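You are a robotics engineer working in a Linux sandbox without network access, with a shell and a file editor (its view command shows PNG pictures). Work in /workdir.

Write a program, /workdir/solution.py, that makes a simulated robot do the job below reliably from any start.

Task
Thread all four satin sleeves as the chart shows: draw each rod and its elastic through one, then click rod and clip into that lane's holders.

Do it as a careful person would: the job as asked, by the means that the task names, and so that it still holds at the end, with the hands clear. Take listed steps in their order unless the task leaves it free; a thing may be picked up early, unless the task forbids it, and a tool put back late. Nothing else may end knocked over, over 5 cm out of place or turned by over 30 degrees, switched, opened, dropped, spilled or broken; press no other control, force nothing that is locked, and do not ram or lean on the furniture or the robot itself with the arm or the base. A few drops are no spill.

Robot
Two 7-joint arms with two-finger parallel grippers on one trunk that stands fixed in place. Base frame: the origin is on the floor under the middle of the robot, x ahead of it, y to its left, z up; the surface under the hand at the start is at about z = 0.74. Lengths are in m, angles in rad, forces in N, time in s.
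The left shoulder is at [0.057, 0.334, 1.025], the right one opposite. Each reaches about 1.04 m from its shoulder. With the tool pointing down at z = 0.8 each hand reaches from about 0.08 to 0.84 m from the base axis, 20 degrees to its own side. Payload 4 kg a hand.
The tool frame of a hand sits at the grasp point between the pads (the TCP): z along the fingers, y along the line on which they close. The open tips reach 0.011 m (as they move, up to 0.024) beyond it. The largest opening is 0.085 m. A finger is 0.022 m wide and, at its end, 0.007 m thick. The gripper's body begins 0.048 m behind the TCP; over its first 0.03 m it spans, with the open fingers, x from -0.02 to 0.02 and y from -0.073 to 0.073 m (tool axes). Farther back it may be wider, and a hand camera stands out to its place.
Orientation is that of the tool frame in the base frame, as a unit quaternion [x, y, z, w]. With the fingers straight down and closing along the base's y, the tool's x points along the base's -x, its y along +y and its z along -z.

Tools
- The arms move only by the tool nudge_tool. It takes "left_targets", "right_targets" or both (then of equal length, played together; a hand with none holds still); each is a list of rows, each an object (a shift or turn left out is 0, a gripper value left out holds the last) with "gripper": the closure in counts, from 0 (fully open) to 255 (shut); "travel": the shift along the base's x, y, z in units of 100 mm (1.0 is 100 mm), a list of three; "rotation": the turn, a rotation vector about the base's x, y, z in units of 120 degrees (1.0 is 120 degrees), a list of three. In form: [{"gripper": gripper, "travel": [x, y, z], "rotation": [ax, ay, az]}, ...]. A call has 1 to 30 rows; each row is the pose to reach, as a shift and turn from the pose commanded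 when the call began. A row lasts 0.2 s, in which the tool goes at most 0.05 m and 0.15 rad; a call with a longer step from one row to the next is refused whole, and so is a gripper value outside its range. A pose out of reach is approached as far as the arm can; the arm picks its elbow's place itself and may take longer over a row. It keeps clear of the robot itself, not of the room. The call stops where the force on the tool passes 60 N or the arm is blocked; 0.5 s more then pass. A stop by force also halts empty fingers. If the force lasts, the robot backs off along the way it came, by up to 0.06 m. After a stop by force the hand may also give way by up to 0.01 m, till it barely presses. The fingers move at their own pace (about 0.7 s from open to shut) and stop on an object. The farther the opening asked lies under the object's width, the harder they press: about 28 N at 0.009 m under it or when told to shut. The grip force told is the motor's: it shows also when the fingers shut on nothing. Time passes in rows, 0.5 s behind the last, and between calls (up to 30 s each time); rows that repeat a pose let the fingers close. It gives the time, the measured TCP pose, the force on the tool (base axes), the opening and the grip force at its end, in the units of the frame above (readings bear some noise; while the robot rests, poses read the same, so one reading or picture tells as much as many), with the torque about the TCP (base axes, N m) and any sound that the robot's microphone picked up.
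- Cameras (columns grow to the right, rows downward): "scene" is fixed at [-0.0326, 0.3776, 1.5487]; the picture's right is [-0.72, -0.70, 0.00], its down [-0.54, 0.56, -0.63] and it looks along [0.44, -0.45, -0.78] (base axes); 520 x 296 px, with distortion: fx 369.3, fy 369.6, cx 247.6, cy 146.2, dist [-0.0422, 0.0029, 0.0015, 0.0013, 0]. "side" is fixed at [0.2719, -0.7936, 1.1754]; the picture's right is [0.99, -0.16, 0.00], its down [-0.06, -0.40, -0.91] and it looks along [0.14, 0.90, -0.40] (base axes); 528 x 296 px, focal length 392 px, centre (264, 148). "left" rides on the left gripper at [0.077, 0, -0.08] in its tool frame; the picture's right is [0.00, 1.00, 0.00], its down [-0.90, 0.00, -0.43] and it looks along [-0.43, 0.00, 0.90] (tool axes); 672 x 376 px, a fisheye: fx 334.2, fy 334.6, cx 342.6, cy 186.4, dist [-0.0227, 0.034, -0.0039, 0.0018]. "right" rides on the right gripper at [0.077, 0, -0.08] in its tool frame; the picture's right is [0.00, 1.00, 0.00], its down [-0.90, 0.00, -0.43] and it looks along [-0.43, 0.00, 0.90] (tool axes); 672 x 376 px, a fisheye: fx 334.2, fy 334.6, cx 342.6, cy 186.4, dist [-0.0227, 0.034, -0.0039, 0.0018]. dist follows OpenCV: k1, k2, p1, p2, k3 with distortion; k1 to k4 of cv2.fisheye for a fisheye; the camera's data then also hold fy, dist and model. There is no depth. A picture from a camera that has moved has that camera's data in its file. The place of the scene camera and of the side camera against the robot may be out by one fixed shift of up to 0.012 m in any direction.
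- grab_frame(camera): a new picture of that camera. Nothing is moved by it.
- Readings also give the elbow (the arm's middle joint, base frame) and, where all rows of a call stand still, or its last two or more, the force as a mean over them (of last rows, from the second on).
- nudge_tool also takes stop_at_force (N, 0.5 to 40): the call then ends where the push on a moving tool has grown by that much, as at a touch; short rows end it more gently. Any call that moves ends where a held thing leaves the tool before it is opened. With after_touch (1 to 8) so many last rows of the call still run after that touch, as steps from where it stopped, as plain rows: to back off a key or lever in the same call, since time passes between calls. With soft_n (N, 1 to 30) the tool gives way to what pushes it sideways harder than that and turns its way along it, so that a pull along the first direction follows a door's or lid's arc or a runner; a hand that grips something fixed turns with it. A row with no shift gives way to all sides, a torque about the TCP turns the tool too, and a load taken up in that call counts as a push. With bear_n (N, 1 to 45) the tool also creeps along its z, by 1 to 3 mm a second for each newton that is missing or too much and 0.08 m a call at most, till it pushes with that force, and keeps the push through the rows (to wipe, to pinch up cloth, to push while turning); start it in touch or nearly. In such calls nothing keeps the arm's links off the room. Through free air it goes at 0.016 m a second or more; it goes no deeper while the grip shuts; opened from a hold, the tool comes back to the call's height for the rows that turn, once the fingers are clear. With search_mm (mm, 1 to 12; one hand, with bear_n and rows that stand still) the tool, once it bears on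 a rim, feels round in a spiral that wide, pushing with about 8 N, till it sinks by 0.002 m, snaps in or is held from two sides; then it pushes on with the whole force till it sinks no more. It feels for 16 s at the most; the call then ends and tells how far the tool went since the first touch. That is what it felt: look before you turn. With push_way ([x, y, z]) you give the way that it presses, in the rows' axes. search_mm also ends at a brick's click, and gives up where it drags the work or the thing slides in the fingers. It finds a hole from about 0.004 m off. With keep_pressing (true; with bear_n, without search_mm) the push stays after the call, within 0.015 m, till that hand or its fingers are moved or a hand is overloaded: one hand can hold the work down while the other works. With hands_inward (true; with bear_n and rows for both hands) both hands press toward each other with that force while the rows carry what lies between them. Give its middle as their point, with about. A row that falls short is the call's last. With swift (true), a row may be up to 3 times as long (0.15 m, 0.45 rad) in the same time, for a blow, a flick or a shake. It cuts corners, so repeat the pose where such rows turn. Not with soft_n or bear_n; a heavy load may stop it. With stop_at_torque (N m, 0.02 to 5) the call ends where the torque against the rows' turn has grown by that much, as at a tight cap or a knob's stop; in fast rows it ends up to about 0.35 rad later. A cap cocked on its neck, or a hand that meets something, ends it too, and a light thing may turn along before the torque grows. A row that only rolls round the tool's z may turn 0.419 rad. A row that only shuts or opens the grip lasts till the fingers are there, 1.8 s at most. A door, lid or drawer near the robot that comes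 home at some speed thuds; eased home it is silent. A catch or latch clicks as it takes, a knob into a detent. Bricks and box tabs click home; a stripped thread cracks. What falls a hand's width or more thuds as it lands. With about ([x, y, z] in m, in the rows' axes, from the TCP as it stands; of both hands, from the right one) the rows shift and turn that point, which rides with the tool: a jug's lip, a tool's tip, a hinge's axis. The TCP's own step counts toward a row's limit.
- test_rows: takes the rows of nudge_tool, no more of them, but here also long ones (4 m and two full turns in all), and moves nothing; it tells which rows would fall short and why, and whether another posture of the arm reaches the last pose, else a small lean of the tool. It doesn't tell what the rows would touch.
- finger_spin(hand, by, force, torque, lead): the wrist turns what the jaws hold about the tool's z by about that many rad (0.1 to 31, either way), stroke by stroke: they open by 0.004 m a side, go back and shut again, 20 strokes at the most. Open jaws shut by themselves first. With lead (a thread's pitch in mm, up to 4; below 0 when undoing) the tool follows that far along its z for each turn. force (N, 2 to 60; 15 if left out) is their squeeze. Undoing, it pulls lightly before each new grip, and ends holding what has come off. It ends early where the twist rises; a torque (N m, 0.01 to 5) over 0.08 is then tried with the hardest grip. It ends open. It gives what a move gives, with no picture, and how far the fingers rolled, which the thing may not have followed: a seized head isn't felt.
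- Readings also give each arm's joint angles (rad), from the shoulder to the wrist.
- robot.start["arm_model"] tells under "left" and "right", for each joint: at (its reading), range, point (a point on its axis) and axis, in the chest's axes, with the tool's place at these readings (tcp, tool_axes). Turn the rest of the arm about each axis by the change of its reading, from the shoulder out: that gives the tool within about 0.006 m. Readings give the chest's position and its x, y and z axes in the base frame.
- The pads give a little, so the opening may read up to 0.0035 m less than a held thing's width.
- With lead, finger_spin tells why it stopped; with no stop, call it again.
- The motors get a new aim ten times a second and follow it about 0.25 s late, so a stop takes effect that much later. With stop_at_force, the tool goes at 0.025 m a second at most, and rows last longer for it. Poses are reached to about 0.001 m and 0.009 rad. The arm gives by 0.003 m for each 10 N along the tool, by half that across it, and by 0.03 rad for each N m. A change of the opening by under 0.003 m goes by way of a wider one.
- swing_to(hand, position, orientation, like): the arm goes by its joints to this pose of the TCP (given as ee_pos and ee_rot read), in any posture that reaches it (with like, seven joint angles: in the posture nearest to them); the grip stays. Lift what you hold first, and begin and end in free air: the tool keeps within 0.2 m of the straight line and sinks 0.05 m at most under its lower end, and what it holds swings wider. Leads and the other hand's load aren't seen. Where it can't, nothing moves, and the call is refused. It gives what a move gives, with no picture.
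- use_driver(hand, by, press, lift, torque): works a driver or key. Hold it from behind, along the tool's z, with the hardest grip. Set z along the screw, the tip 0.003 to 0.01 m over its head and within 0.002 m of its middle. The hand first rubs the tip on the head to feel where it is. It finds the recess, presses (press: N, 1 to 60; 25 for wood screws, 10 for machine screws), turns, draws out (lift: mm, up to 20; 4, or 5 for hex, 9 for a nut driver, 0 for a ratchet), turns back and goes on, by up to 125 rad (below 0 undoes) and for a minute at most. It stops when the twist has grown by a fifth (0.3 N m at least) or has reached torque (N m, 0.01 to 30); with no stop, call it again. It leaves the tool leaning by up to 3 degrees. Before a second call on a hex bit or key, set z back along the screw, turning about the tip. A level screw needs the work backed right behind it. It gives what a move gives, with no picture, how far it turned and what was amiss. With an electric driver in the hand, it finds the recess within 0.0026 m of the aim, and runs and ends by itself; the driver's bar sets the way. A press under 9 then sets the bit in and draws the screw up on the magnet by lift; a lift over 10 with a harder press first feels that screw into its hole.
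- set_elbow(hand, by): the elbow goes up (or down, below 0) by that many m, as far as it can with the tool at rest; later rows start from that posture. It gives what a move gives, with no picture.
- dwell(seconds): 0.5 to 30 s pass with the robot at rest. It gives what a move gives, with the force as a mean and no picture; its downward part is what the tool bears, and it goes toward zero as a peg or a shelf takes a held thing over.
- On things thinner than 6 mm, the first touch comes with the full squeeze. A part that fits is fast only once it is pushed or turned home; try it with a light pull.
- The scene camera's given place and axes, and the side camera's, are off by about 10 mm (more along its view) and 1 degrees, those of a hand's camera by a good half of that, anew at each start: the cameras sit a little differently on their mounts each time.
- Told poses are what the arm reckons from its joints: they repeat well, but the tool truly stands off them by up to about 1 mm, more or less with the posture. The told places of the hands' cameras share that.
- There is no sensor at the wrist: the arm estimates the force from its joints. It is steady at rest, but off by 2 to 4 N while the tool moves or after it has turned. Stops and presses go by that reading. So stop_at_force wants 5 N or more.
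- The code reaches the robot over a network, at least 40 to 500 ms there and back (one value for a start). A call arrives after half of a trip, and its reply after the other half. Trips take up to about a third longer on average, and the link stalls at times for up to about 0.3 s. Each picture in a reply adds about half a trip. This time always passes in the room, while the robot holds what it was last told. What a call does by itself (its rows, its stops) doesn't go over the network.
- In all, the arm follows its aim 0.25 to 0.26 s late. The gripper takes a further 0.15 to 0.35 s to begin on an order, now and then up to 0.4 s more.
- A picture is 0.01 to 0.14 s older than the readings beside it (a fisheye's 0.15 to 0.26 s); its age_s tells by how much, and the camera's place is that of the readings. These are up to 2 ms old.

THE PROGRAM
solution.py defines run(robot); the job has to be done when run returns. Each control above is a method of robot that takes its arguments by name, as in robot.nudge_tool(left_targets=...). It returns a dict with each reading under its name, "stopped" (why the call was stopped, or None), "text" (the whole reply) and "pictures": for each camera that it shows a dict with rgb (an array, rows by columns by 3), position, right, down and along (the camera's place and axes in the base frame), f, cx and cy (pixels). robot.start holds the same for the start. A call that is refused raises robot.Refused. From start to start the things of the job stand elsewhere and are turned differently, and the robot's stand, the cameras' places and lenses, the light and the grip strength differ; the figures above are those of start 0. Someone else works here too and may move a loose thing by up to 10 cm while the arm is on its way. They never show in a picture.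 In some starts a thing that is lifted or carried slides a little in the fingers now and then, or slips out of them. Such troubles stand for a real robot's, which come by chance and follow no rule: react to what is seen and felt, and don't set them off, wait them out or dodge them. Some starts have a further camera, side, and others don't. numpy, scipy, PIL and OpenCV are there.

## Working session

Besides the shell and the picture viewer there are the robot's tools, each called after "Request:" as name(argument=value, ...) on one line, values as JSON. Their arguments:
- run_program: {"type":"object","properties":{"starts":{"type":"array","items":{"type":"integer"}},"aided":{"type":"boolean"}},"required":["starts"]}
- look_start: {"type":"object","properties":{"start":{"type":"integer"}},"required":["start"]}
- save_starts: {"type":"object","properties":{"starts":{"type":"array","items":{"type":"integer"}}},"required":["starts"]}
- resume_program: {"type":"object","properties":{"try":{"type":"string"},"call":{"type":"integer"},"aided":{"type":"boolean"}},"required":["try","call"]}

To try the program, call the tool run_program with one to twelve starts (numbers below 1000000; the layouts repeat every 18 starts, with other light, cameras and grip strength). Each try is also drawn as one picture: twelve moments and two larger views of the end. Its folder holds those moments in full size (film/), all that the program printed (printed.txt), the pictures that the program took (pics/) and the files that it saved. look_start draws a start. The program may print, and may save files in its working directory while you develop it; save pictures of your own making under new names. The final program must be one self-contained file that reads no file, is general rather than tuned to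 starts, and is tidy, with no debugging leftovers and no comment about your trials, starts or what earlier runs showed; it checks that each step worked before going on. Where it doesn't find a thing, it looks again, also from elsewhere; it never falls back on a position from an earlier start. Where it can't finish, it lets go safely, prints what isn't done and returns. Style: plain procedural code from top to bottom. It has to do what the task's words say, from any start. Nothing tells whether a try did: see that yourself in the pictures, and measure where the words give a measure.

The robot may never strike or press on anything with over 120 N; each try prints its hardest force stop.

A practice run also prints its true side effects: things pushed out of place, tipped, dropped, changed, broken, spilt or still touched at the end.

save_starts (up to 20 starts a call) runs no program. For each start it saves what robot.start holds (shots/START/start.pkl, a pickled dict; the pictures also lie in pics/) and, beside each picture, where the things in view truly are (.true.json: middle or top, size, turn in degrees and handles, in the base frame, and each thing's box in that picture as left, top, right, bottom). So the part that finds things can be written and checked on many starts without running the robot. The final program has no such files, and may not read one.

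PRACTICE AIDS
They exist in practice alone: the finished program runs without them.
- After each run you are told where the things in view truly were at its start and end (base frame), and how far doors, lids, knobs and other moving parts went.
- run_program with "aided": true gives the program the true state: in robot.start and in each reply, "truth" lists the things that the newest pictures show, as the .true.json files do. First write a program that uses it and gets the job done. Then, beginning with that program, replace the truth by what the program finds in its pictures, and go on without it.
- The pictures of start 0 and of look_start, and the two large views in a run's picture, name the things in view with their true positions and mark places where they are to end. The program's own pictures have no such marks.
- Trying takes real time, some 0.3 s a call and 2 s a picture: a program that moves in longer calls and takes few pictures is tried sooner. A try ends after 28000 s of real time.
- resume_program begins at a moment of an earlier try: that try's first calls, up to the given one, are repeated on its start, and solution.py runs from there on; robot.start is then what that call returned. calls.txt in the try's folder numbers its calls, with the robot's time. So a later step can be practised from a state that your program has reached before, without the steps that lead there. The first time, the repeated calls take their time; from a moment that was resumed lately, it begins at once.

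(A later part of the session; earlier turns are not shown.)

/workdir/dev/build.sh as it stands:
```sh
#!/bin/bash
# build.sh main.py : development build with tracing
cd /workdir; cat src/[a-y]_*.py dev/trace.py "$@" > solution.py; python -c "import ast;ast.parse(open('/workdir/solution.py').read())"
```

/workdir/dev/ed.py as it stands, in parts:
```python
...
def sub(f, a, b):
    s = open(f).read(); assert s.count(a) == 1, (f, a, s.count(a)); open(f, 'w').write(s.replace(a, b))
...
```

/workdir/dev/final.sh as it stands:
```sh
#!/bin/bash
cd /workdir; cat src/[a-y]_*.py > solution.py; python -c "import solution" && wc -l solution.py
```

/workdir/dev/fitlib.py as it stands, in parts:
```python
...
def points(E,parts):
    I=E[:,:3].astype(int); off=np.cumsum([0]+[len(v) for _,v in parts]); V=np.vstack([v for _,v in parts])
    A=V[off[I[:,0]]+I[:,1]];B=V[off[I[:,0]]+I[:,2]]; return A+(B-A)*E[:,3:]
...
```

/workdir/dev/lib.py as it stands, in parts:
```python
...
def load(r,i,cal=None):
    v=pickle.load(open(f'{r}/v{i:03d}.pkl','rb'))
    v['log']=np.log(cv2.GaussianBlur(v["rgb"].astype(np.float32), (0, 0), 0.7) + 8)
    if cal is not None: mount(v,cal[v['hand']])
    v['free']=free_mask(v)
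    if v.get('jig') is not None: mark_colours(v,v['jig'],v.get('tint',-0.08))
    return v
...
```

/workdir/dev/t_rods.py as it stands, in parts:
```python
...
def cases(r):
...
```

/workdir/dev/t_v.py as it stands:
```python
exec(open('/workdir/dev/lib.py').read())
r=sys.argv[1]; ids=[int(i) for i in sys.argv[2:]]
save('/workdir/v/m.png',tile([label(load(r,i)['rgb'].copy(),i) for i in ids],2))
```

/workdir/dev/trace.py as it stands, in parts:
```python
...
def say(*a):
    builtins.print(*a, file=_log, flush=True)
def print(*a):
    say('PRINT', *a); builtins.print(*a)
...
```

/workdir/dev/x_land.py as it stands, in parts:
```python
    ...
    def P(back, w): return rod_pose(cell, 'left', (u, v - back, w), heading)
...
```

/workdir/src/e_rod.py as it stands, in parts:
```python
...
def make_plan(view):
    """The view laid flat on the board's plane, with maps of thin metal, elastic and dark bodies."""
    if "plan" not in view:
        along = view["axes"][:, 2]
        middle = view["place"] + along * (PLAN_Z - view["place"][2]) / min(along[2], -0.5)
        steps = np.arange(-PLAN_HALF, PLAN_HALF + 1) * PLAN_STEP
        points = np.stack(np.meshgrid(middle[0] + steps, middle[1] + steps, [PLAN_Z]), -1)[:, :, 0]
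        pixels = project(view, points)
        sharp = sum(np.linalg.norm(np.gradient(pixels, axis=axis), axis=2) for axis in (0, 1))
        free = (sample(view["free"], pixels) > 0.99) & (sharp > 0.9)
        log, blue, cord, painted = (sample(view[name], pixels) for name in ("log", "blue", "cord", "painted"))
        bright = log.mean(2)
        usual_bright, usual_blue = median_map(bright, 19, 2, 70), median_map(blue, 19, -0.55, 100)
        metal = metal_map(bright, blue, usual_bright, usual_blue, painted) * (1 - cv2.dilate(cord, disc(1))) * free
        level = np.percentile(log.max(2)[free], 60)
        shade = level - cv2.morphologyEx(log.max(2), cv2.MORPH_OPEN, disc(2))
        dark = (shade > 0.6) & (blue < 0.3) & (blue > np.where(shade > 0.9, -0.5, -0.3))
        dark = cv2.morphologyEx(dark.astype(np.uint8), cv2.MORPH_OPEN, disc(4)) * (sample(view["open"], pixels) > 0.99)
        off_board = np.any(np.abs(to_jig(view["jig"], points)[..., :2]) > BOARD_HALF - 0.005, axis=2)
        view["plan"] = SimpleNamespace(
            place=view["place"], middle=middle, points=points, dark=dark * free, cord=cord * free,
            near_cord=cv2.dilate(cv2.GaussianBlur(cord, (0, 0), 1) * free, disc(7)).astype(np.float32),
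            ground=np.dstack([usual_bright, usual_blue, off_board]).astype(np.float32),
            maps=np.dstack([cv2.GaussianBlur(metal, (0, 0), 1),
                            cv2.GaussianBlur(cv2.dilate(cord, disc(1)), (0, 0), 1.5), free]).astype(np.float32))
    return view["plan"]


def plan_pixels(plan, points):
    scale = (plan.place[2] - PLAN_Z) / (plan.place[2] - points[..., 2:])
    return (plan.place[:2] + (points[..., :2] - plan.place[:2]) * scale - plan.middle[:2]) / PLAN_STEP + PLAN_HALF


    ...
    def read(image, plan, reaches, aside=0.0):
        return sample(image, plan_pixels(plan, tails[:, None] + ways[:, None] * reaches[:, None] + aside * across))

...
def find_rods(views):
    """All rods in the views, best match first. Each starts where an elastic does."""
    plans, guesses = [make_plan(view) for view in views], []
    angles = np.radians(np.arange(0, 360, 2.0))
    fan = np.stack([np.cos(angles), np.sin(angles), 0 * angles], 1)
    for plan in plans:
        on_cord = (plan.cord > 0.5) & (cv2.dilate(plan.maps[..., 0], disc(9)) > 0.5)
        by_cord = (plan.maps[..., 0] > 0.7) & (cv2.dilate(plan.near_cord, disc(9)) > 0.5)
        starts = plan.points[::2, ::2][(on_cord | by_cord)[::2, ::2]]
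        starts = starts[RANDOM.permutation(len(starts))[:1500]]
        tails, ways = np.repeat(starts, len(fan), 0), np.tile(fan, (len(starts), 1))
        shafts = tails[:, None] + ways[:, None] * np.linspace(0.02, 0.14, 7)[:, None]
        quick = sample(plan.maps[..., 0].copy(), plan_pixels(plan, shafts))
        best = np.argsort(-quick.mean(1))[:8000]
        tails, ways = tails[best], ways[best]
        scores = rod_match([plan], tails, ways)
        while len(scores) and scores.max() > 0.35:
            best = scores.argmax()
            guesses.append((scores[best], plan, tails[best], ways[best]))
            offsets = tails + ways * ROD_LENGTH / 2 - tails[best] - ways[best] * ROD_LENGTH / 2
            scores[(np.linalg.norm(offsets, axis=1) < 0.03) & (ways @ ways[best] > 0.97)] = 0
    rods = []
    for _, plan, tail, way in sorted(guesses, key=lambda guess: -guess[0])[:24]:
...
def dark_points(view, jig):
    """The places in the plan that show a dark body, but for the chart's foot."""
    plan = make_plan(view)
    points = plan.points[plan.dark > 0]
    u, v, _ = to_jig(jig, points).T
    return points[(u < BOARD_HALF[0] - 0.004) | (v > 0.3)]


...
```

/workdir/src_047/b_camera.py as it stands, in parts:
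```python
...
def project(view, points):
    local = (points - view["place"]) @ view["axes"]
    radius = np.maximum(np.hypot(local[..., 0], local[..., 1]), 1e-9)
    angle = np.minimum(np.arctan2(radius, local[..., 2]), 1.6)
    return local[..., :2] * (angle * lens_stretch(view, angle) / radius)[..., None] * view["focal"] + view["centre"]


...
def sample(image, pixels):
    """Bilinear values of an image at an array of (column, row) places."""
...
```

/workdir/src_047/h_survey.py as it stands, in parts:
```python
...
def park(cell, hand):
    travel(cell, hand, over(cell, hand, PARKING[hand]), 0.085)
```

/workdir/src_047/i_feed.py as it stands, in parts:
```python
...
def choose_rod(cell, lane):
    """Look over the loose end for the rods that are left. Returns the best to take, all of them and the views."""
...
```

View /workdir/runs/047_start302/film.png

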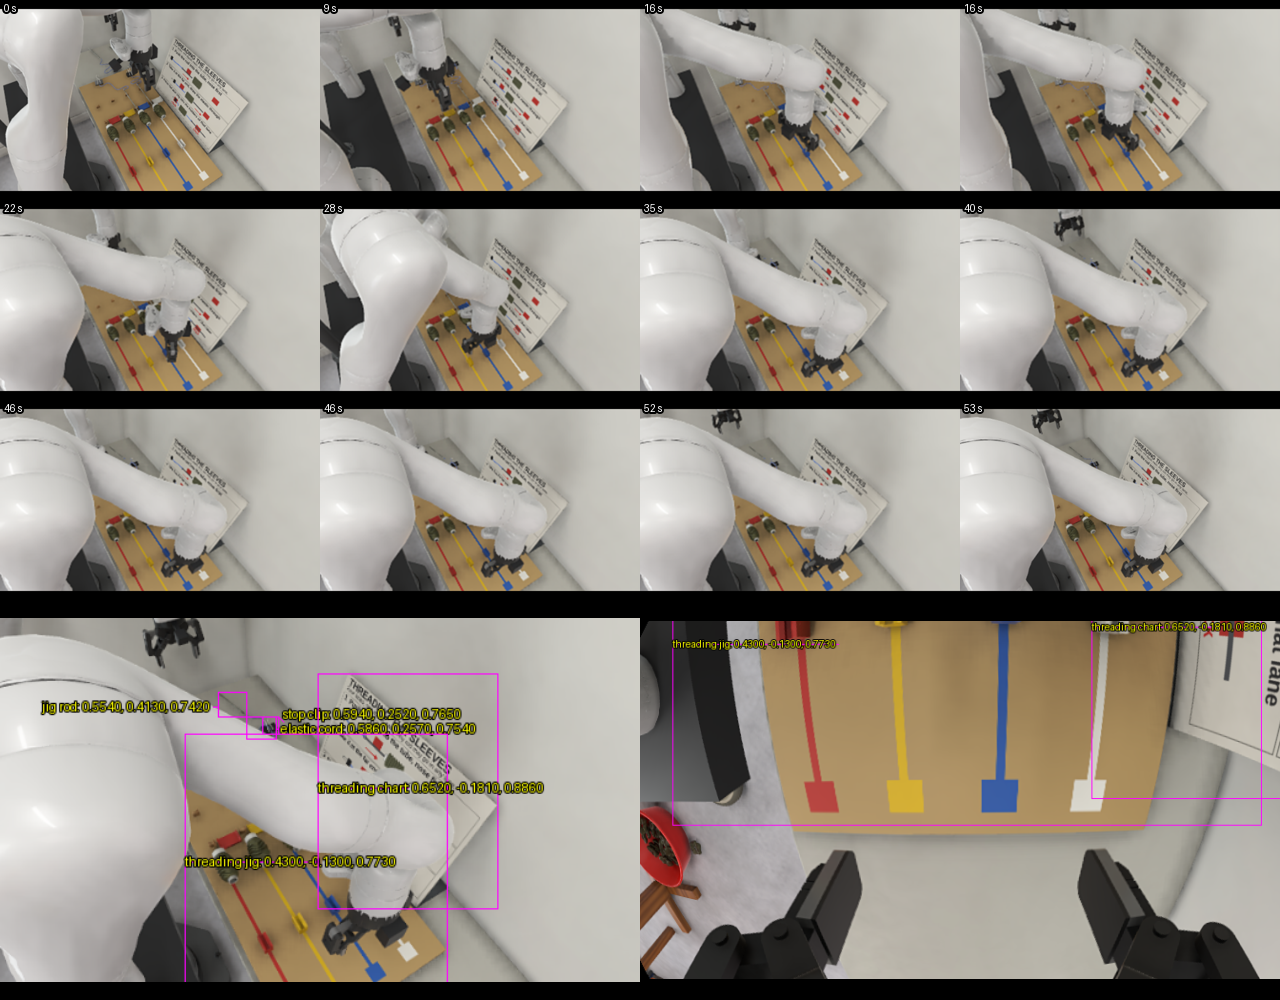

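```bash
cd /workdir; cat > dev/x_mem.py <<'E'

import resource, faulthandler, sys
_fh = open('fault.txt', 'w'); faulthandler.enable(_fh)
def _mem(tag): say('MEM', tag, resource.getrusage(resource.RUSAGE_SELF).ru_maxrss // 1024, 'cpu', round(time.process_time(), 1))
_find_rods = find_rods
def find_rods(views):
    _mem('before %d' % len(views)); out = _find_rods(views); _mem('after'); return out
def thread_lane(cell, lane):
    say([(n, resource.getrlimit(getattr(resource, n))) for n in dir(resource) if n.startswith('RLIMIT')])
    for p in ('/sys/fs/cgroup/memory.max', '/sys/fs/cgroup/memory/memory.limit_in_bytes'):
        try: say(p, open(p).read())
        except Exception as e: say(p, e)
    cell.failed_grips = []
    park(cell, 'right'); choose_rod(cell, lane); _mem('end')
    raise SystemError('end of test')
E
dev/build.sh dev/x_mem.py
```

```text
(no output)
```

Request:
run_program(starts=[302], aided=true)

```text
start 302: the program crashed; ended at 52 s after 38 calls; force stops 0; side effects: none; picture: runs/048_start302/film.png
truly, at the start (base frame, m): elastic cord middle [0.449, 0.319, 0.742]; stop clip middle [0.499, 0.269, 0.759], turned 162.0 degrees; jig rod middle [0.435, 0.471, 0.742], turned 101.0 degrees; elastic cord middle [0.586, 0.257, 0.754]; stop clip middle [0.594, 0.252, 0.765], turned -92.0 degrees; jig rod middle [0.554, 0.413, 0.742], turned 101.0 degrees; elastic cord middle [0.43, 0.135, 0.755]; stop clip middle [0.368, 0.215, 0.771], turned -102.0 degrees; jig rod middle [0.454, 0.005, 0.766], turned -90.0 degrees; elastic cord middle [0.543, 0.122, 0.755]; stop clip middle [0.536, 0.191, 0.771], turned -90.0 degrees; jig rod middle [0.53, 0.005, 0.766], turned -90.0 degrees; threading jig middle [0.43, -0.13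, 0.773], turned -90.0 degrees; threading chart middle [0.652, -0.181, 0.886], turned -90.0 degrees
truly, at the end (base frame, m): elastic cord middle [0.449, 0.319, 0.742]; stop clip middle [0.499, 0.269, 0.759], turned 162.0 degrees; jig rod middle [0.435, 0.471, 0.742], turned 101.0 degrees; elastic cord middle [0.586, 0.257, 0.754]; stop clip middle [0.594, 0.252, 0.765], turned -92.0 degrees; jig rod middle [0.554, 0.413, 0.742], turned 101.0 degrees; elastic cord middle [0.43, 0.135, 0.755]; stop clip middle [0.368, 0.215, 0.771], turned -102.0 degrees; elastic cord middle [0.543, 0.122, 0.755]; stop clip middle [0.536, 0.191, 0.771], turned -90.0 degrees; threading jig middle [0.43, -0.13, 0.773], turned -90.0 degrees; threading chart middle [0.652, -0.181, 0.886], turned -90.0 degrees
Traceback (most recent call last):
  File "solution.py", line 2001, in run
    while lanes_left and thread_lane(cell, lanes_left[0]):
                         ~~~~~~~~~~~^^^^^^^^^^^^^^^^^^^^^
  File "solution.py", line 2087, in thread_lane
    raise SystemError('end of test')
SystemError: end of test
```

```bash
cd /workdir; dev/final.sh; grep -v '^   \. ' runs/048_start302/log.txt | cut -c1-700 | tail -22; cat runs/048_start302/fault.txt
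```

```text
2009 solution.py
  = fit_jig [[424.8, -127.6, 752.0, 2.1], 0.9181]
  = fit_jig [[428.6, -129.3, 751.9, 2.9], 0.9057]
[('RLIMIT_AS', (-1, -1)), ('RLIMIT_CORE', (0, -1)), ('RLIMIT_CPU', (-1, -1)), ('RLIMIT_DATA', (-1, -1)), ('RLIMIT_FSIZE', (-1, -1)), ('RLIMIT_MEMLOCK', (8388608, 8388608)), ('RLIMIT_MSGQUEUE', (819200, 819200)), ('RLIMIT_NICE', (0, 0)), ('RLIMIT_NOFILE', (20000, 20000)), ('RLIMIT_NPROC', (15872, 15872)), ('RLIMIT_OFILE', (20000, 20000)), ('RLIMIT_RSS', (-1, -1)), ('RLIMIT_RTPRIO', (0, 0)), ('RLIMIT_RTTIME', (-1, -1)), ('RLIMIT_SIGPENDING', (15872, 15872)), ('RLIMIT_STACK', (8388608, -1))]
/sys/fs/cgroup/memory.max [Errno 2] No such file or directory: '/sys/fs/cgroup/memory.max'
/sys/fs/cgroup/memory/memory.limit_in_bytes 9223372036854771712

  = fit_jig [[429.1, -129.1, 751.9, 3.0], 0.8915]
MEM before 2 202 cpu 3.7
  = find_rods [rod [101.0, 210.3, 13.9]>[100.6, 60.3, 14.1] 0.77 0.64 err [-0.5, 1.5, -0.1] yaw 0.0, rod [24.3, 209.1, 15.7]>[24.4, 59.1, 13.7] 0.77 0.62 err [-1.0, 0.1, 0.7] yaw 0.2]
MEM after 328 cpu 5.1
MEM before 4 328 cpu 5.2
  = find_rods [rod [101.0, 210.5, 14.1]>[100.6, 60.5, 13.7] 0.77 0.64 err [-0.5, 1.7, -0.1] yaw 0.0, rod [24.2, 209.6, 15.7]>[24.4, 59.6, 14.4] 0.77 0.62 err [-1.0, 0.5, 1.0] yaw 0.2, rod [143.5, 471.3, -12.2]>[113.4, 618.2, -12.2] 0.37 0.70 err [1.9, 3.0, -2.3] yaw 0.7, rod [22.1, 531.9, -15.8]>[-7.2, 679.0, -16.0] 0.43 0.55 err [-0.3, 5.3, -6.0] yaw 0.5]
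MEM after 418 cpu 7.8
MEM before 8 418 cpu 7.9
  = find_rods [rod [24.3, 209.9, 15.6]>[23.9, 59.9, 15.5] 0.80 0.71 err [-1.2, 0.8, 1.5] yaw 0.0, rod [100.9, 210.3, 14.6]>[100.5, 60.3, 14.8] 0.76 0.70 err [-0.6, 1.5, 0.7] yaw 0.0, rod [142.5, 465.3, -7.8]>[112.7, 612.3, -6.3] 0.36 0.70 err [1.0, -3.0, 2.9] yaw 0.6, rod [21.7, 524.7, -8.7]>[-9.4, 671.4, -8.7] 0.32 0.67 err [-1.6, -2.1, 1.3] yaw 1.1]
MEM after 630 cpu 13.0
  = cord_on_rod False
  = cord_on_rod False
MEM end 630 cpu 13.0
```

```bash
cd /workdir; python dev/t_v.py runs/048_start302 12 13 16 17; cat dev/t_rods.py; cat dev/lib.py
```

```text
import os; os.environ['OMP_NUM_THREADS']='1'; os.environ['OPENBLAS_NUM_THREADS']='1'
exec(open('/workdir/dev/lib.py').read())
cv2.setNumThreads(1)
import multiprocessing as mp
def cases(r):
    ids=[]; out=[]; on=False; n=0
    for l in open(r+'/log.txt'):
        if l.startswith('> feed_rod'): ids=[]; on=True; n+=1
        elif l.startswith('>'): on=False
        m=re.match(r'   \. view (\d+) left',l)
        if m and on: ids.append(int(m.group(1)))
        if '= find_rods' in l and len(ids) in (2,4,8): out.append((r,'f',tuple(ids)))
        if '= inspect_rod' in l or "isn't where it was seen" in l: out.append((r,'i',tuple(ids)))
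        if n>7: break
    return out
def job(c):
    global RANDOM
    RANDOM=np.random.default_rng(0)
    r,kind,ids=c
    V=[load(r,i) for i in ids]; j=V[-1]['jig']
    T={}
    for v in V:
        for t in v['truth']:
            if t['name']=='jig rod' and to_jig(j,t['centre'])[1]>0.03: T[tuple(np.round(t['centre'],2))]=t
    T=list(T.values())
    def err(rod,t):
        d=(rod.tail+rod.nose)/2-t['centre']; ya=near_angle(np.arctan2(rod.way[1],rod.way[0])-np.radians(t['yaw']),0)
        return np.array([d@rod.way*1000,d@rod_axes(rod.way)[:,1]*1000,d[2]*1000,ya*57.3])
    good=lambda e:abs(e[0])<9 and abs(e[1])<4 and abs(e[3])<5
    rods=[x for x in find_rods(V if kind=='f' else V[:-2]) if to_jig(j,x.tail)[1]>TUBE_END_V]
    if kind=='f':
        miss=[t for t in T if not any(good(err(x,t)) for x in rods)]
        false=[x for x in rods if not any(good(err(x,t)) for t in T)]
        TRUE=[(x.shaft,x.ends) for x in rods if not any(x is f for f in false)]
        return c,TRUE,[(to_jig(j,t['centre'])*1000).round().tolist()+[t['yaw']] for t in miss],[(round(x.shaft,2),round(x.ends,2),min((err(x,t) for t in T),key=lambda e:np.abs(e).sum()).round().tolist() if T else None) for x in false]
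    if not rods: return c,None,None,None
    x=min(rods,key=lambda x:np.linalg.norm(((x.tail+x.nose)/2-(V[-1]['tcp']+V[-2]['tcp'])/2)[:2]))
    x=measure_rod(V[-2:],x) if 'measure_rod' in globals() else refine_rod([make_plan(v) for v in V[-2:]],x.tail[None],x.way[None])
    return c,min((err(x,t) for t in T),key=lambda e:np.abs(e).sum()),x.shaft,x.ends
if __name__=='__main__':
    C=[c for p in sys.argv[1:] for r in sorted(glob.glob('runs/'+p+'*')) for c in cases(r)]
    with mp.Pool(os.cpu_count()) as P: R=P.map(job,C,1)
    F=[x for x in R if x[0][1]=='f']
    print('find: rods',sum(len(x[1]) for x in F),'weakest',np.round(sorted([t for x in F for t in x[1]])[:14],2).tolist(),'lowest ends',np.round(sorted([t for x in F for t in x[1]],key=lambda t:t[1])[:5],2).tolist(),'missed',sum(len(x[2]) for x in F),'false',sum(len(x[3]) for x in F))
    for c,n,miss,false in F:
        if miss or any(f[0]>0.42 for f in false): print(' ',c[0][5:],c[2][0],len(c[2]),miss,false)
    Iq=[x for x in R if x[0][1]=='i' and x[1] is not None]; E=np.array([x[1] for x in Iq])
    print('inspect',len(E),'p50',np.median(abs(E),0).round(1),'p90',np.percentile(abs(E),90,0).round(1),'shaft/ends p5',np.percentile([x[2:] for x in Iq],5,0).round(2))
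    for c,e,s,n in Iq:
        if abs(e[0])>4 or abs(e[1])>2.5 or abs(e[2])>3.5 or abs(e[3])>2 or s<0.3 or n<0.2: print(' ',c[0][5:],c[2][-2],e.round(1),round(s,2),round(n,2))
import glob,pickle,json,time,sys,os
for _f in sorted(glob.glob('/workdir/src/[a-y]_*.py')):
    exec(compile(open(_f).read(),_f,'exec'))
def save(f,im): cv2.imwrite(f,np.ascontiguousarray(im[:,:,::-1]) if im.ndim==3 else im)
def tile(ims,cols):
    H=max(i.shape[0] for i in ims);W=max(i.shape[1] for i in ims)
    ims=[cv2.copyMakeBorder(i,0,H-i.shape[0]+2,0,W-i.shape[1]+2,0) for i in ims]
    while len(ims)%cols: ims.append(np.zeros_like(ims[0]))
    return np.vstack([np.hstack(ims[i:i+cols]) for i in range(0,len(ims),cols)])
def label(im,t):
    im=np.ascontiguousarray(im); cv2.putText(im,str(t),(4,18),0,0.6,(255,0,0),2); return im
def load(r,i,cal=None):
    v=pickle.load(open(f'{r}/v{i:03d}.pkl','rb'))
    v['log']=np.log(cv2.GaussianBlur(v["rgb"].astype(np.float32), (0, 0), 0.7) + 8)
    if cal is not None: mount(v,cal[v['hand']])
    v['free']=free_mask(v)
    if v.get('jig') is not None: mark_colours(v,v['jig'],v.get('tint',-0.08))
    return v
SURVEY={s:(f'runs/011_start{s}' if s in (1,3,5,6,10,13,16,17) else f'runs/009_start{s}' if s in (2,8,14) else f'runs/010_start{s}') for s in range(18)}
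def survey(s,ids=range(23)):
    r=SURVEY[s]
    if not os.path.exists(r+'/cal.pk'):
        V=[load(r,i) for i in range(9)]
        for v in V: mount(v,np.zeros(6))
        j=find_jig(V[:2]); z={h:np.zeros(6) for h in HANDS}
        j1,e,sh1=fit_jig(V[:2],j,z,(12,6,3),True); j2,e,sh=fit_jig(V,j1,e,(6,3,2),True)
        pickle.dump((j2,e),open(r+'/cal.pk','wb'))
    j,e=pickle.load(open(r+'/cal.pk','rb'))
    T=json.load(open(f'shots/{s}/pics/000_scene.true.json'))['things']
    tint=camera_tint(load(r,6,e),j); V=[load(r,i,e) for i in ids]
    for v in V: mark_colours(v,j,tint)
    return j,V,T
def mosaic(j,V,ur=(-0.22,0.25),vr=(0.03,0.47),step=0.0008):
    U,W=np.meshgrid(np.arange(*ur,step),np.arange(*vr,step),indexing='ij')
    H=np.where((abs(U)<0.167)&(abs(W)<0.36),0.002,-0.010)
    P=to_base(j,np.stack([U,W,H],-1)); best=np.zeros(U.shape); out=np.zeros(U.shape+(3,),np.uint8)
    for v in V:
        px=project(v,P); d=P-v['place']; q=sample(v['free'],px)*(-d[...,2])/np.linalg.norm(d,axis=-1)**3
        m=q>best; best[m]=q[m]; out[m]=sample(v['rgb'],px)[m]
    return out
def crop(v,P,r=60,sc=2,im=None):
    c=project(v,np.asarray(P,float)); im=v['rgb'] if im is None else im
    M=np.array([[sc,0,sc*(r-c[0])],[0,sc,sc*(r-c[1])]],float)
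    return cv2.warpAffine(im,M,(2*r*sc,2*r*sc),flags=cv2.INTER_CUBIC),M
```

View /workdir/v/m.png

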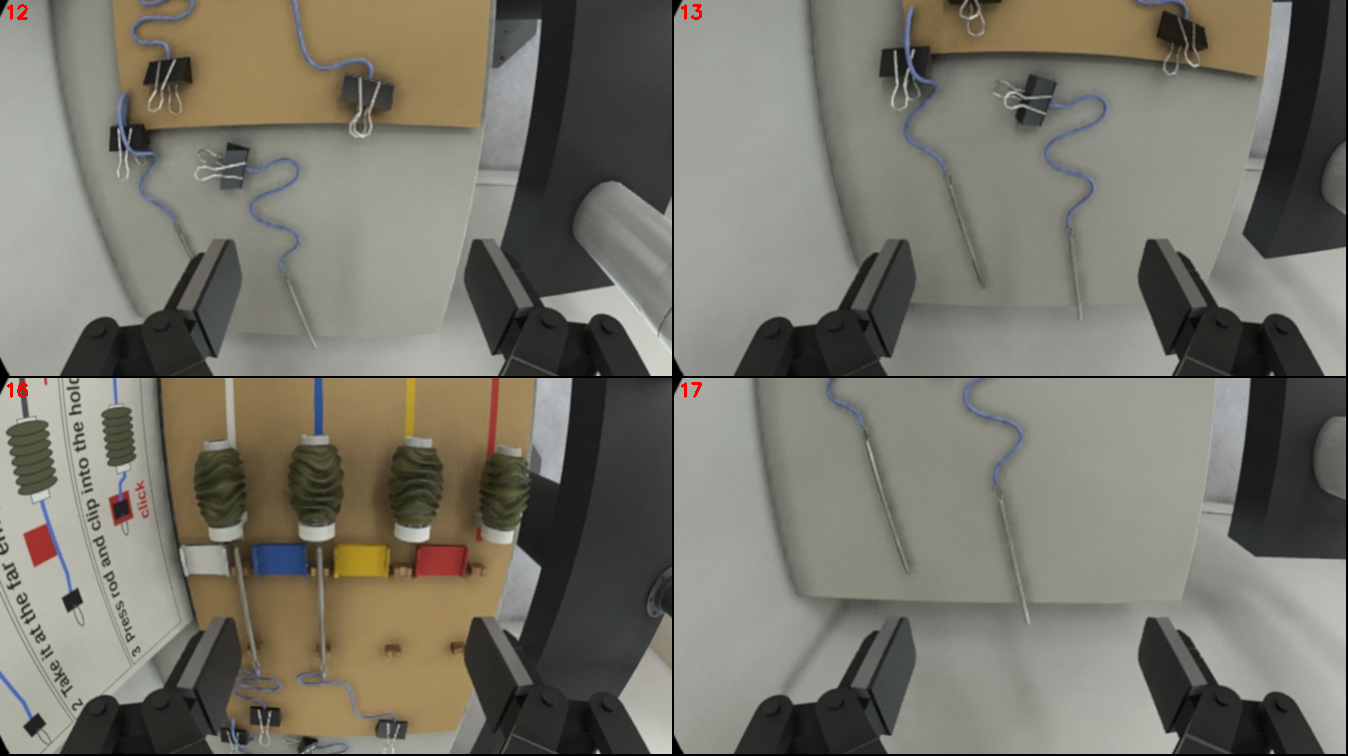

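```bash
cd /workdir; python - <<'E'
import sys; sys.path.insert(0,'/workdir/dev')
from ed import *
sub(E,'''        pixels = project(view, points)
        sharp =''','''        pixels = np.vstack([project(view, rows).astype(np.float32) for rows in np.array_split(points, 16)])
        sharp =''')
sub(E,'''            place=view["place"], middle=middle, points=points, dark=dark * free, cord=cord * free,
''','''            place=view["place"], middle=middle, points=points.astype(np.float32), dark=(dark > 0) & free,
            cord=(cord > 0.5) & free,
''')
sub(E,'''on_cord = (plan.cord > 0.5) & (cv2''','''on_cord = plan.cord & (cv2''')
sub(E,'''        shafts = tails[:, None] + ways[:, None] * np.linspace(0.02, 0.14, 7)[:, None]
        quick = sample(plan.maps[..., 0].copy(), plan_pixels(plan, shafts))
        best = np.argsort(-quick.mean(1))[:8000]
''','''        metal = plan.maps[..., 0].copy()
        quick = sum(sample(metal, plan_pixels(plan, tails + reach * ways)) for reach in np.linspace(0.02, 0.14, 7))
        best = np.argsort(-quick)[:8000]
''')
sub(E,'''points = plan.points[plan.dark > 0]''','''points = plan.points[plan.dark]''')
E
grep -n 'plan\.\(cord\|dark\|points\)\|\.cord\b' src/*.py dev/trace.py | cut -c1-150
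cat > dev/t_mem.py <<'E'
exec(open('/workdir/dev/lib.py').read())
import resource
V=[load('runs/048_start302',i) for i in range(10,18)]
print(resource.getrusage(resource.RUSAGE_SELF).ru_maxrss//1024)
R=find_rods(V); print([(round(r.shaft,2),round(r.ends,2)) for r in R], resource.getrusage(resource.RUSAGE_SELF).ru_maxrss//1024)
print({k:(v.dtype.name,v.nbytes//10**5/10) for k,v in list(V[0].items())+list(vars(V[0]['plan']).items()) if isinstance(v,np.ndarray) and v.nbytes>1e5})
E
python dev/t_mem.py
cat > dev/t_sep.py <<'E'
exec(open('/workdir/dev/t_rods.py').read().split("if __name__")[0])
for a in os.environ.get('SUB','').split('|'):
    if a:
        x,y=a.split('=>'); s=open('/workdir/src/e_rod.py').read(); assert x in s; exec(s.replace(x,y))
C=[c for p in sys.argv[1:] for r in sorted(glob.glob('runs/'+p)) for c in cases(r)]
with mp.Pool(2) as P: R=P.map(job,C,1)
for x in R:
    c=x[0]
    if c[1]=='f': print(c[0][5:],c[2][0],len(c[2]),'T',np.round([t for t in x[1] if t[0]<0.6],2).tolist(),'miss',x[2],'F',[f[:2] for f in np.array([f[:2] for f in x[3]]).tolist()])
    elif x[1] is not None and x[2]<0.65: print('   insp',c[0][5:],x[1].round(1),round(x[2],2),round(x[3],2))
E
time python dev/t_sep.py 048_start302 038_start14 036_start104
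```

```text
src/e_rod.py:127:        on_cord = plan.cord & (cv2.dilate(plan.maps[..., 0], disc(9)) > 0.5)
src/e_rod.py:129:        starts = plan.points[::2, ::2][(on_cord | by_cord)[::2, ::2]]
src/e_rod.py:222:    gaps = np.linalg.norm((plan.points - clip.origin)[..., :2], axis=2)
src/e_rod.py:227:    points, (u, v, _) = plan.points[own], to_jig(jig, plan.points[own]).T
src/e_rod.py:238:    points = plan.points[plan.dark]
src/i_feed.py:171:    near_dark = cv2.dilate(plan.dark.astype(np.float32), disc(15)) + 1 - plan.maps[..., 2]
180
[(np.float64(0.8), np.float64(0.71)), (np.float64(0.76), np.float64(0.7)), (np.float64(0.36), np.float64(0.71)), (np.float64(0.34), np.float64(0.63))] 484
{'rgb': ('uint8', 0.7), 'log': ('float32', 3.0), 'free': ('float32', 1.0), 'blue': ('float32', 1.0), 'cord': ('bool', 0.6), 'open': ('float32', 1.0), 'painted': ('float32', 1.0), 'points': ('float32', 7.6), 'dark': ('bool', 0.6), 'near_cord': ('float32', 2.5), 'ground': ('float32', 7.6), 'maps': ('float32', 7.6)}
038_start14 10 2 T [] miss [[4.0, 600.0, -10.0, 101.0], [123.0, 543.0, -10.0, 101.0]] F [[0.31, 0.42]]
038_start14 10 4 T [] miss [] F [[0.47, 0.27]]
038_start14 37 2 T [] miss [[5.0, 599.0, -10.0, 101.0], [124.0, 542.0, -10.0, 101.0]] F []
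038_start14 37 4 T [] miss [] F []
038_start14 44 2 T [] miss [[4.0, 600.0, -10.0, 101.0], [123.0, 543.0, -10.0, 101.0]] F []
038_start14 44 4 T [] miss [] F []
038_start14 65 2 T [] miss [[5.0, 600.0, -10.0, 101.0], [124.0, 542.0, -10.0, 101.0]] F [[0.32, 0.39]]
038_start14 65 4 T [] miss [] F [[0.31, 0.38]]
   insp 038_start14 [-5.6 -4.1 -5.1 -0.7] 0.57 0.58
038_start14 88 2 T [] miss [[125.0, 543.0, -10.0, 101.0]] F [[0.42, 0.44]]
038_start14 88 4 T [] miss [] F [[0.42, 0.44]]
036_start104 10 2 T [] miss [[6.0, 601.0, -10.0, 101.0], [125.0, 543.0, -10.0, 101.0]] F [[0.34, 0.56]]
036_start104 10 4 T [[0.48, 0.79], [0.39, 0.68]] miss [] F [[0.32, 0.34]]
036_start104 29 2 T [] miss [[5.0, 600.0, -10.0, 101.0], [124.0, 542.0, -10.0, 101.0]] F []
036_start104 29 4 T [[0.47, 0.77], [0.4, 0.75]] miss [] F [[0.32, 0.26]]
036_start104 50 2 T [] miss [[5.0, 600.0, -10.0, 101.0], [124.0, 542.0, -10.0, 101.0]] F [[0.33, 0.37]]
036_start104 50 4 T [[0.46, 0.74], [0.4, 0.77]] miss [] F [[0.33, 0.37], [0.3, 0.26]]
   insp 036_start104 [-5.7 -2.9 -9.2 -0.6] 0.55 0.66
036_start104 69 2 T [] miss [[125.0, 542.0, -10.0, 101.0]] F [[0.43, 0.49]]
036_start104 69 4 T [[0.37, 0.74]] miss [] F [[0.39, 0.53], [0.31, 0.37]]
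   insp 036_start104 [-4.4 -5.3 -0.6 -0.5] 0.61 0.82
real	0m30.921s
user	0m58.928s
sys	0m1.089s
```

```bash
cd /workdir; SUB='- 0.02) / 0.16=>- 0.02) / 0.1' python dev/t_sep.py 048_start302 038_start14 036_start104 '042_start1[01]' '039_start11[0-3]' | grep -v 'T \[\] miss \[\] F \[\]'; echo; python dev/t_sep.py  '042_start1[01]' '039_start11[0-3]' | grep -v 'T \[\] miss \[\] F \[\]'
```

```text
038_start14 10 2 T [] miss [[4.0, 600.0, -10.0, 101.0], [123.0, 543.0, -10.0, 101.0]] F []
038_start14 37 2 T [] miss [[5.0, 599.0, -10.0, 101.0], [124.0, 542.0, -10.0, 101.0]] F []
038_start14 44 2 T [] miss [[4.0, 600.0, -10.0, 101.0], [123.0, 543.0, -10.0, 101.0]] F []
038_start14 65 2 T [] miss [[5.0, 600.0, -10.0, 101.0], [124.0, 542.0, -10.0, 101.0]] F [[0.32, 0.37]]
   insp 038_start14 [-4.9 -4.3 -5.1 -0.7] 0.59 0.61
038_start14 88 2 T [] miss [[125.0, 543.0, -10.0, 101.0]] F [[0.32, 0.61], [0.43, 0.46]]
038_start14 88 4 T [] miss [] F [[0.31, 0.61], [0.43, 0.48]]
036_start104 10 2 T [] miss [[6.0, 601.0, -10.0, 101.0], [125.0, 543.0, -10.0, 101.0]] F [[0.35, 0.6], [0.32, 0.43]]
036_start104 10 4 T [[0.47, 0.75]] miss [] F [[0.38, 0.33]]
036_start104 29 2 T [] miss [[5.0, 600.0, -10.0, 101.0], [124.0, 542.0, -10.0, 101.0]] F []
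036_start104 29 4 T [[0.53, 0.84]] miss [] F []
036_start104 50 2 T [] miss [[5.0, 600.0, -10.0, 101.0], [124.0, 542.0, -10.0, 101.0]] F [[0.3, 0.44]]
036_start104 50 4 T [[0.51, 0.8]] miss [] F [[0.3, 0.44], [0.39, 0.26]]
   insp 036_start104 [-2.3 -4.3 -3.1  0. ] 0.53 0.68
036_start104 69 2 T [] miss [[125.0, 542.0, -10.0, 101.0]] F [[0.42, 0.48]]
036_start104 69 4 T [[0.48, 0.77]] miss [] F [[0.43, 0.44], [0.37, 0.39]]
042_start10 10 2 T [] miss [[132.0, 172.0, 2.0, -56.0]] F [[0.63, 0.48], [0.38, 0.57], [0.32, 0.41]]
042_start10 33 2 T [] miss [] F [[0.41, 0.64]]
042_start10 63 2 T [] miss [] F [[0.39, 0.7]]
042_start10 68 2 T [] miss [] F [[0.39, 0.65]]
042_start10 100 2 T [] miss [] F [[0.4, 0.7]]
042_start11 10 2 T [] miss [] F [[0.39, 0.5]]
042_start11 16 2 T [[0.57, 0.57]] miss [] F [[0.51, 0.46], [0.39, 0.54], [0.41, 0.49]]
   insp 042_start11 [-4.8  2.9  5.8  4.8] 0.61 0.76
042_start11 22 2 T [] miss [[1.0, 253.0, 5.0, -87.0]] F [[0.41, 0.71], [0.42, 0.55], [0.44, 0.52], [0.4, 0.5]]
042_start11 40 2 T [] miss [[2.0, 253.0, 5.0, -85.0]] F [[0.32, 0.68], [0.39, 0.49], [0.43, 0.4]]
042_start11 45 2 T [] miss [[2.0, 253.0, 5.0, -85.0]] F [[0.41, 0.62], [0.38, 0.5]]
   insp 042_start11 [ 0.5  0.3 -2.6 -0.9] 0.64 0.59
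042_start11 81 2 T [] miss [] F [[0.41, 0.57], [0.34, 0.29]]
039_start110 10 2 T [] miss [] F [[0.34, 0.65]]
039_start110 73 2 T [] miss [] F [[0.39, 0.64]]
039_start110 73 4 T [] miss [] F [[0.38, 0.66]]
039_start110 73 8 T [] miss [] F [[0.38, 0.7]]
039_start111 62 2 T [] miss [] F [[0.39, 0.42]]
039_start112 26 2 T [] miss [] F [[0.31, 0.42]]
039_start112 49 2 T [] miss [] F [[0.34, 0.47]]
039_start112 65 2 T [] miss [] F [[0.32, 0.73], [0.42, 0.45]]
039_start113 10 2 T [] miss [] F [[0.32, 0.72]]
039_start113 44 2 T [] miss [] F [[0.3, 0.51]]
039_start113 62 2 T [] miss [] F [[0.41, 0.52], [0.31, 0.51]]

042_start10 10 2 T [] miss [[132.0, 172.0, 2.0, -56.0]] F [[0.65, 0.44], [0.36, 0.52], [0.31, 0.41]]
042_start10 33 2 T [] miss [] F [[0.46, 0.58]]
042_start10 63 2 T [] miss [] F [[0.38, 0.64]]
042_start10 68 2 T [] miss [] F [[0.3, 0.64]]
042_start10 100 2 T [] miss [] F [[0.41, 0.62]]
042_start11 10 2 T [] miss [] F [[0.38, 0.45]]
042_start11 16 2 T [[0.56, 0.57]] miss [] F [[0.45, 0.64], [0.51, 0.46], [0.47, 0.42], [0.36, 0.48]]
   insp 042_start11 [-2.1  3.1  8.4  4.9] 0.64 0.6
042_start11 22 2 T [] miss [[1.0, 253.0, 5.0, -87.0]] F [[0.38, 0.71], [0.43, 0.52], [0.44, 0.52], [0.39, 0.47], [0.37, 0.42]]
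042_start11 40 2 T [[0.57, 0.4]] miss [] F [[0.37, 0.45]]
042_start11 45 2 T [[0.56, 0.41]] miss [] F [[0.38, 0.45]]
   insp 042_start11 [ 1.3  0.4 -1.7 -0.8] 0.63 0.57
042_start11 81 2 T [] miss [] F [[0.4, 0.52]]
039_start110 73 2 T [] miss [] F [[0.37, 0.63]]
039_start110 73 4 T [] miss [] F [[0.38, 0.63]]
039_start110 73 8 T [] miss [] F [[0.37, 0.7]]
039_start111 46 2 T [] miss [] F [[0.31, 0.36]]
039_start111 62 2 T [] miss [] F [[0.34, 0.46]]
039_start112 49 2 T [] miss [] F [[0.3, 0.49]]
039_start112 65 2 T [] miss [] F [[0.43, 0.5]]
039_start113 44 2 T [] miss [] F [[0.31, 0.49]]
039_start113 62 2 T [] miss [] F [[0.42, 0.5]]
```

```bash
cd /workdir; sed -i 's|- 0.02) / 0.16|- 0.02) / 0.11|' src/e_rod.py; awk 'length>120 {print FILENAME": "FNR}' src/*.py; dev/final.sh; rm -rf src_049; cp -r src src_049
cat > dev/mon.sh <<'E'
#!/bin/bash
for i in $(seq 1 900); do echo "$(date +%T) free=$(free -m | awk '/Mem/{print $7}') $(ps -eo rss,cmd | awk '/robot_link/ && !/awk/{printf "%d ", $1/1024}')"; sleep 4; done > /workdir/mon.txt
E
chmod +x dev/mon.sh; (setsid nohup dev/mon.sh >/dev/null 2>&1 &)
```

```text
2010 solution.py
```

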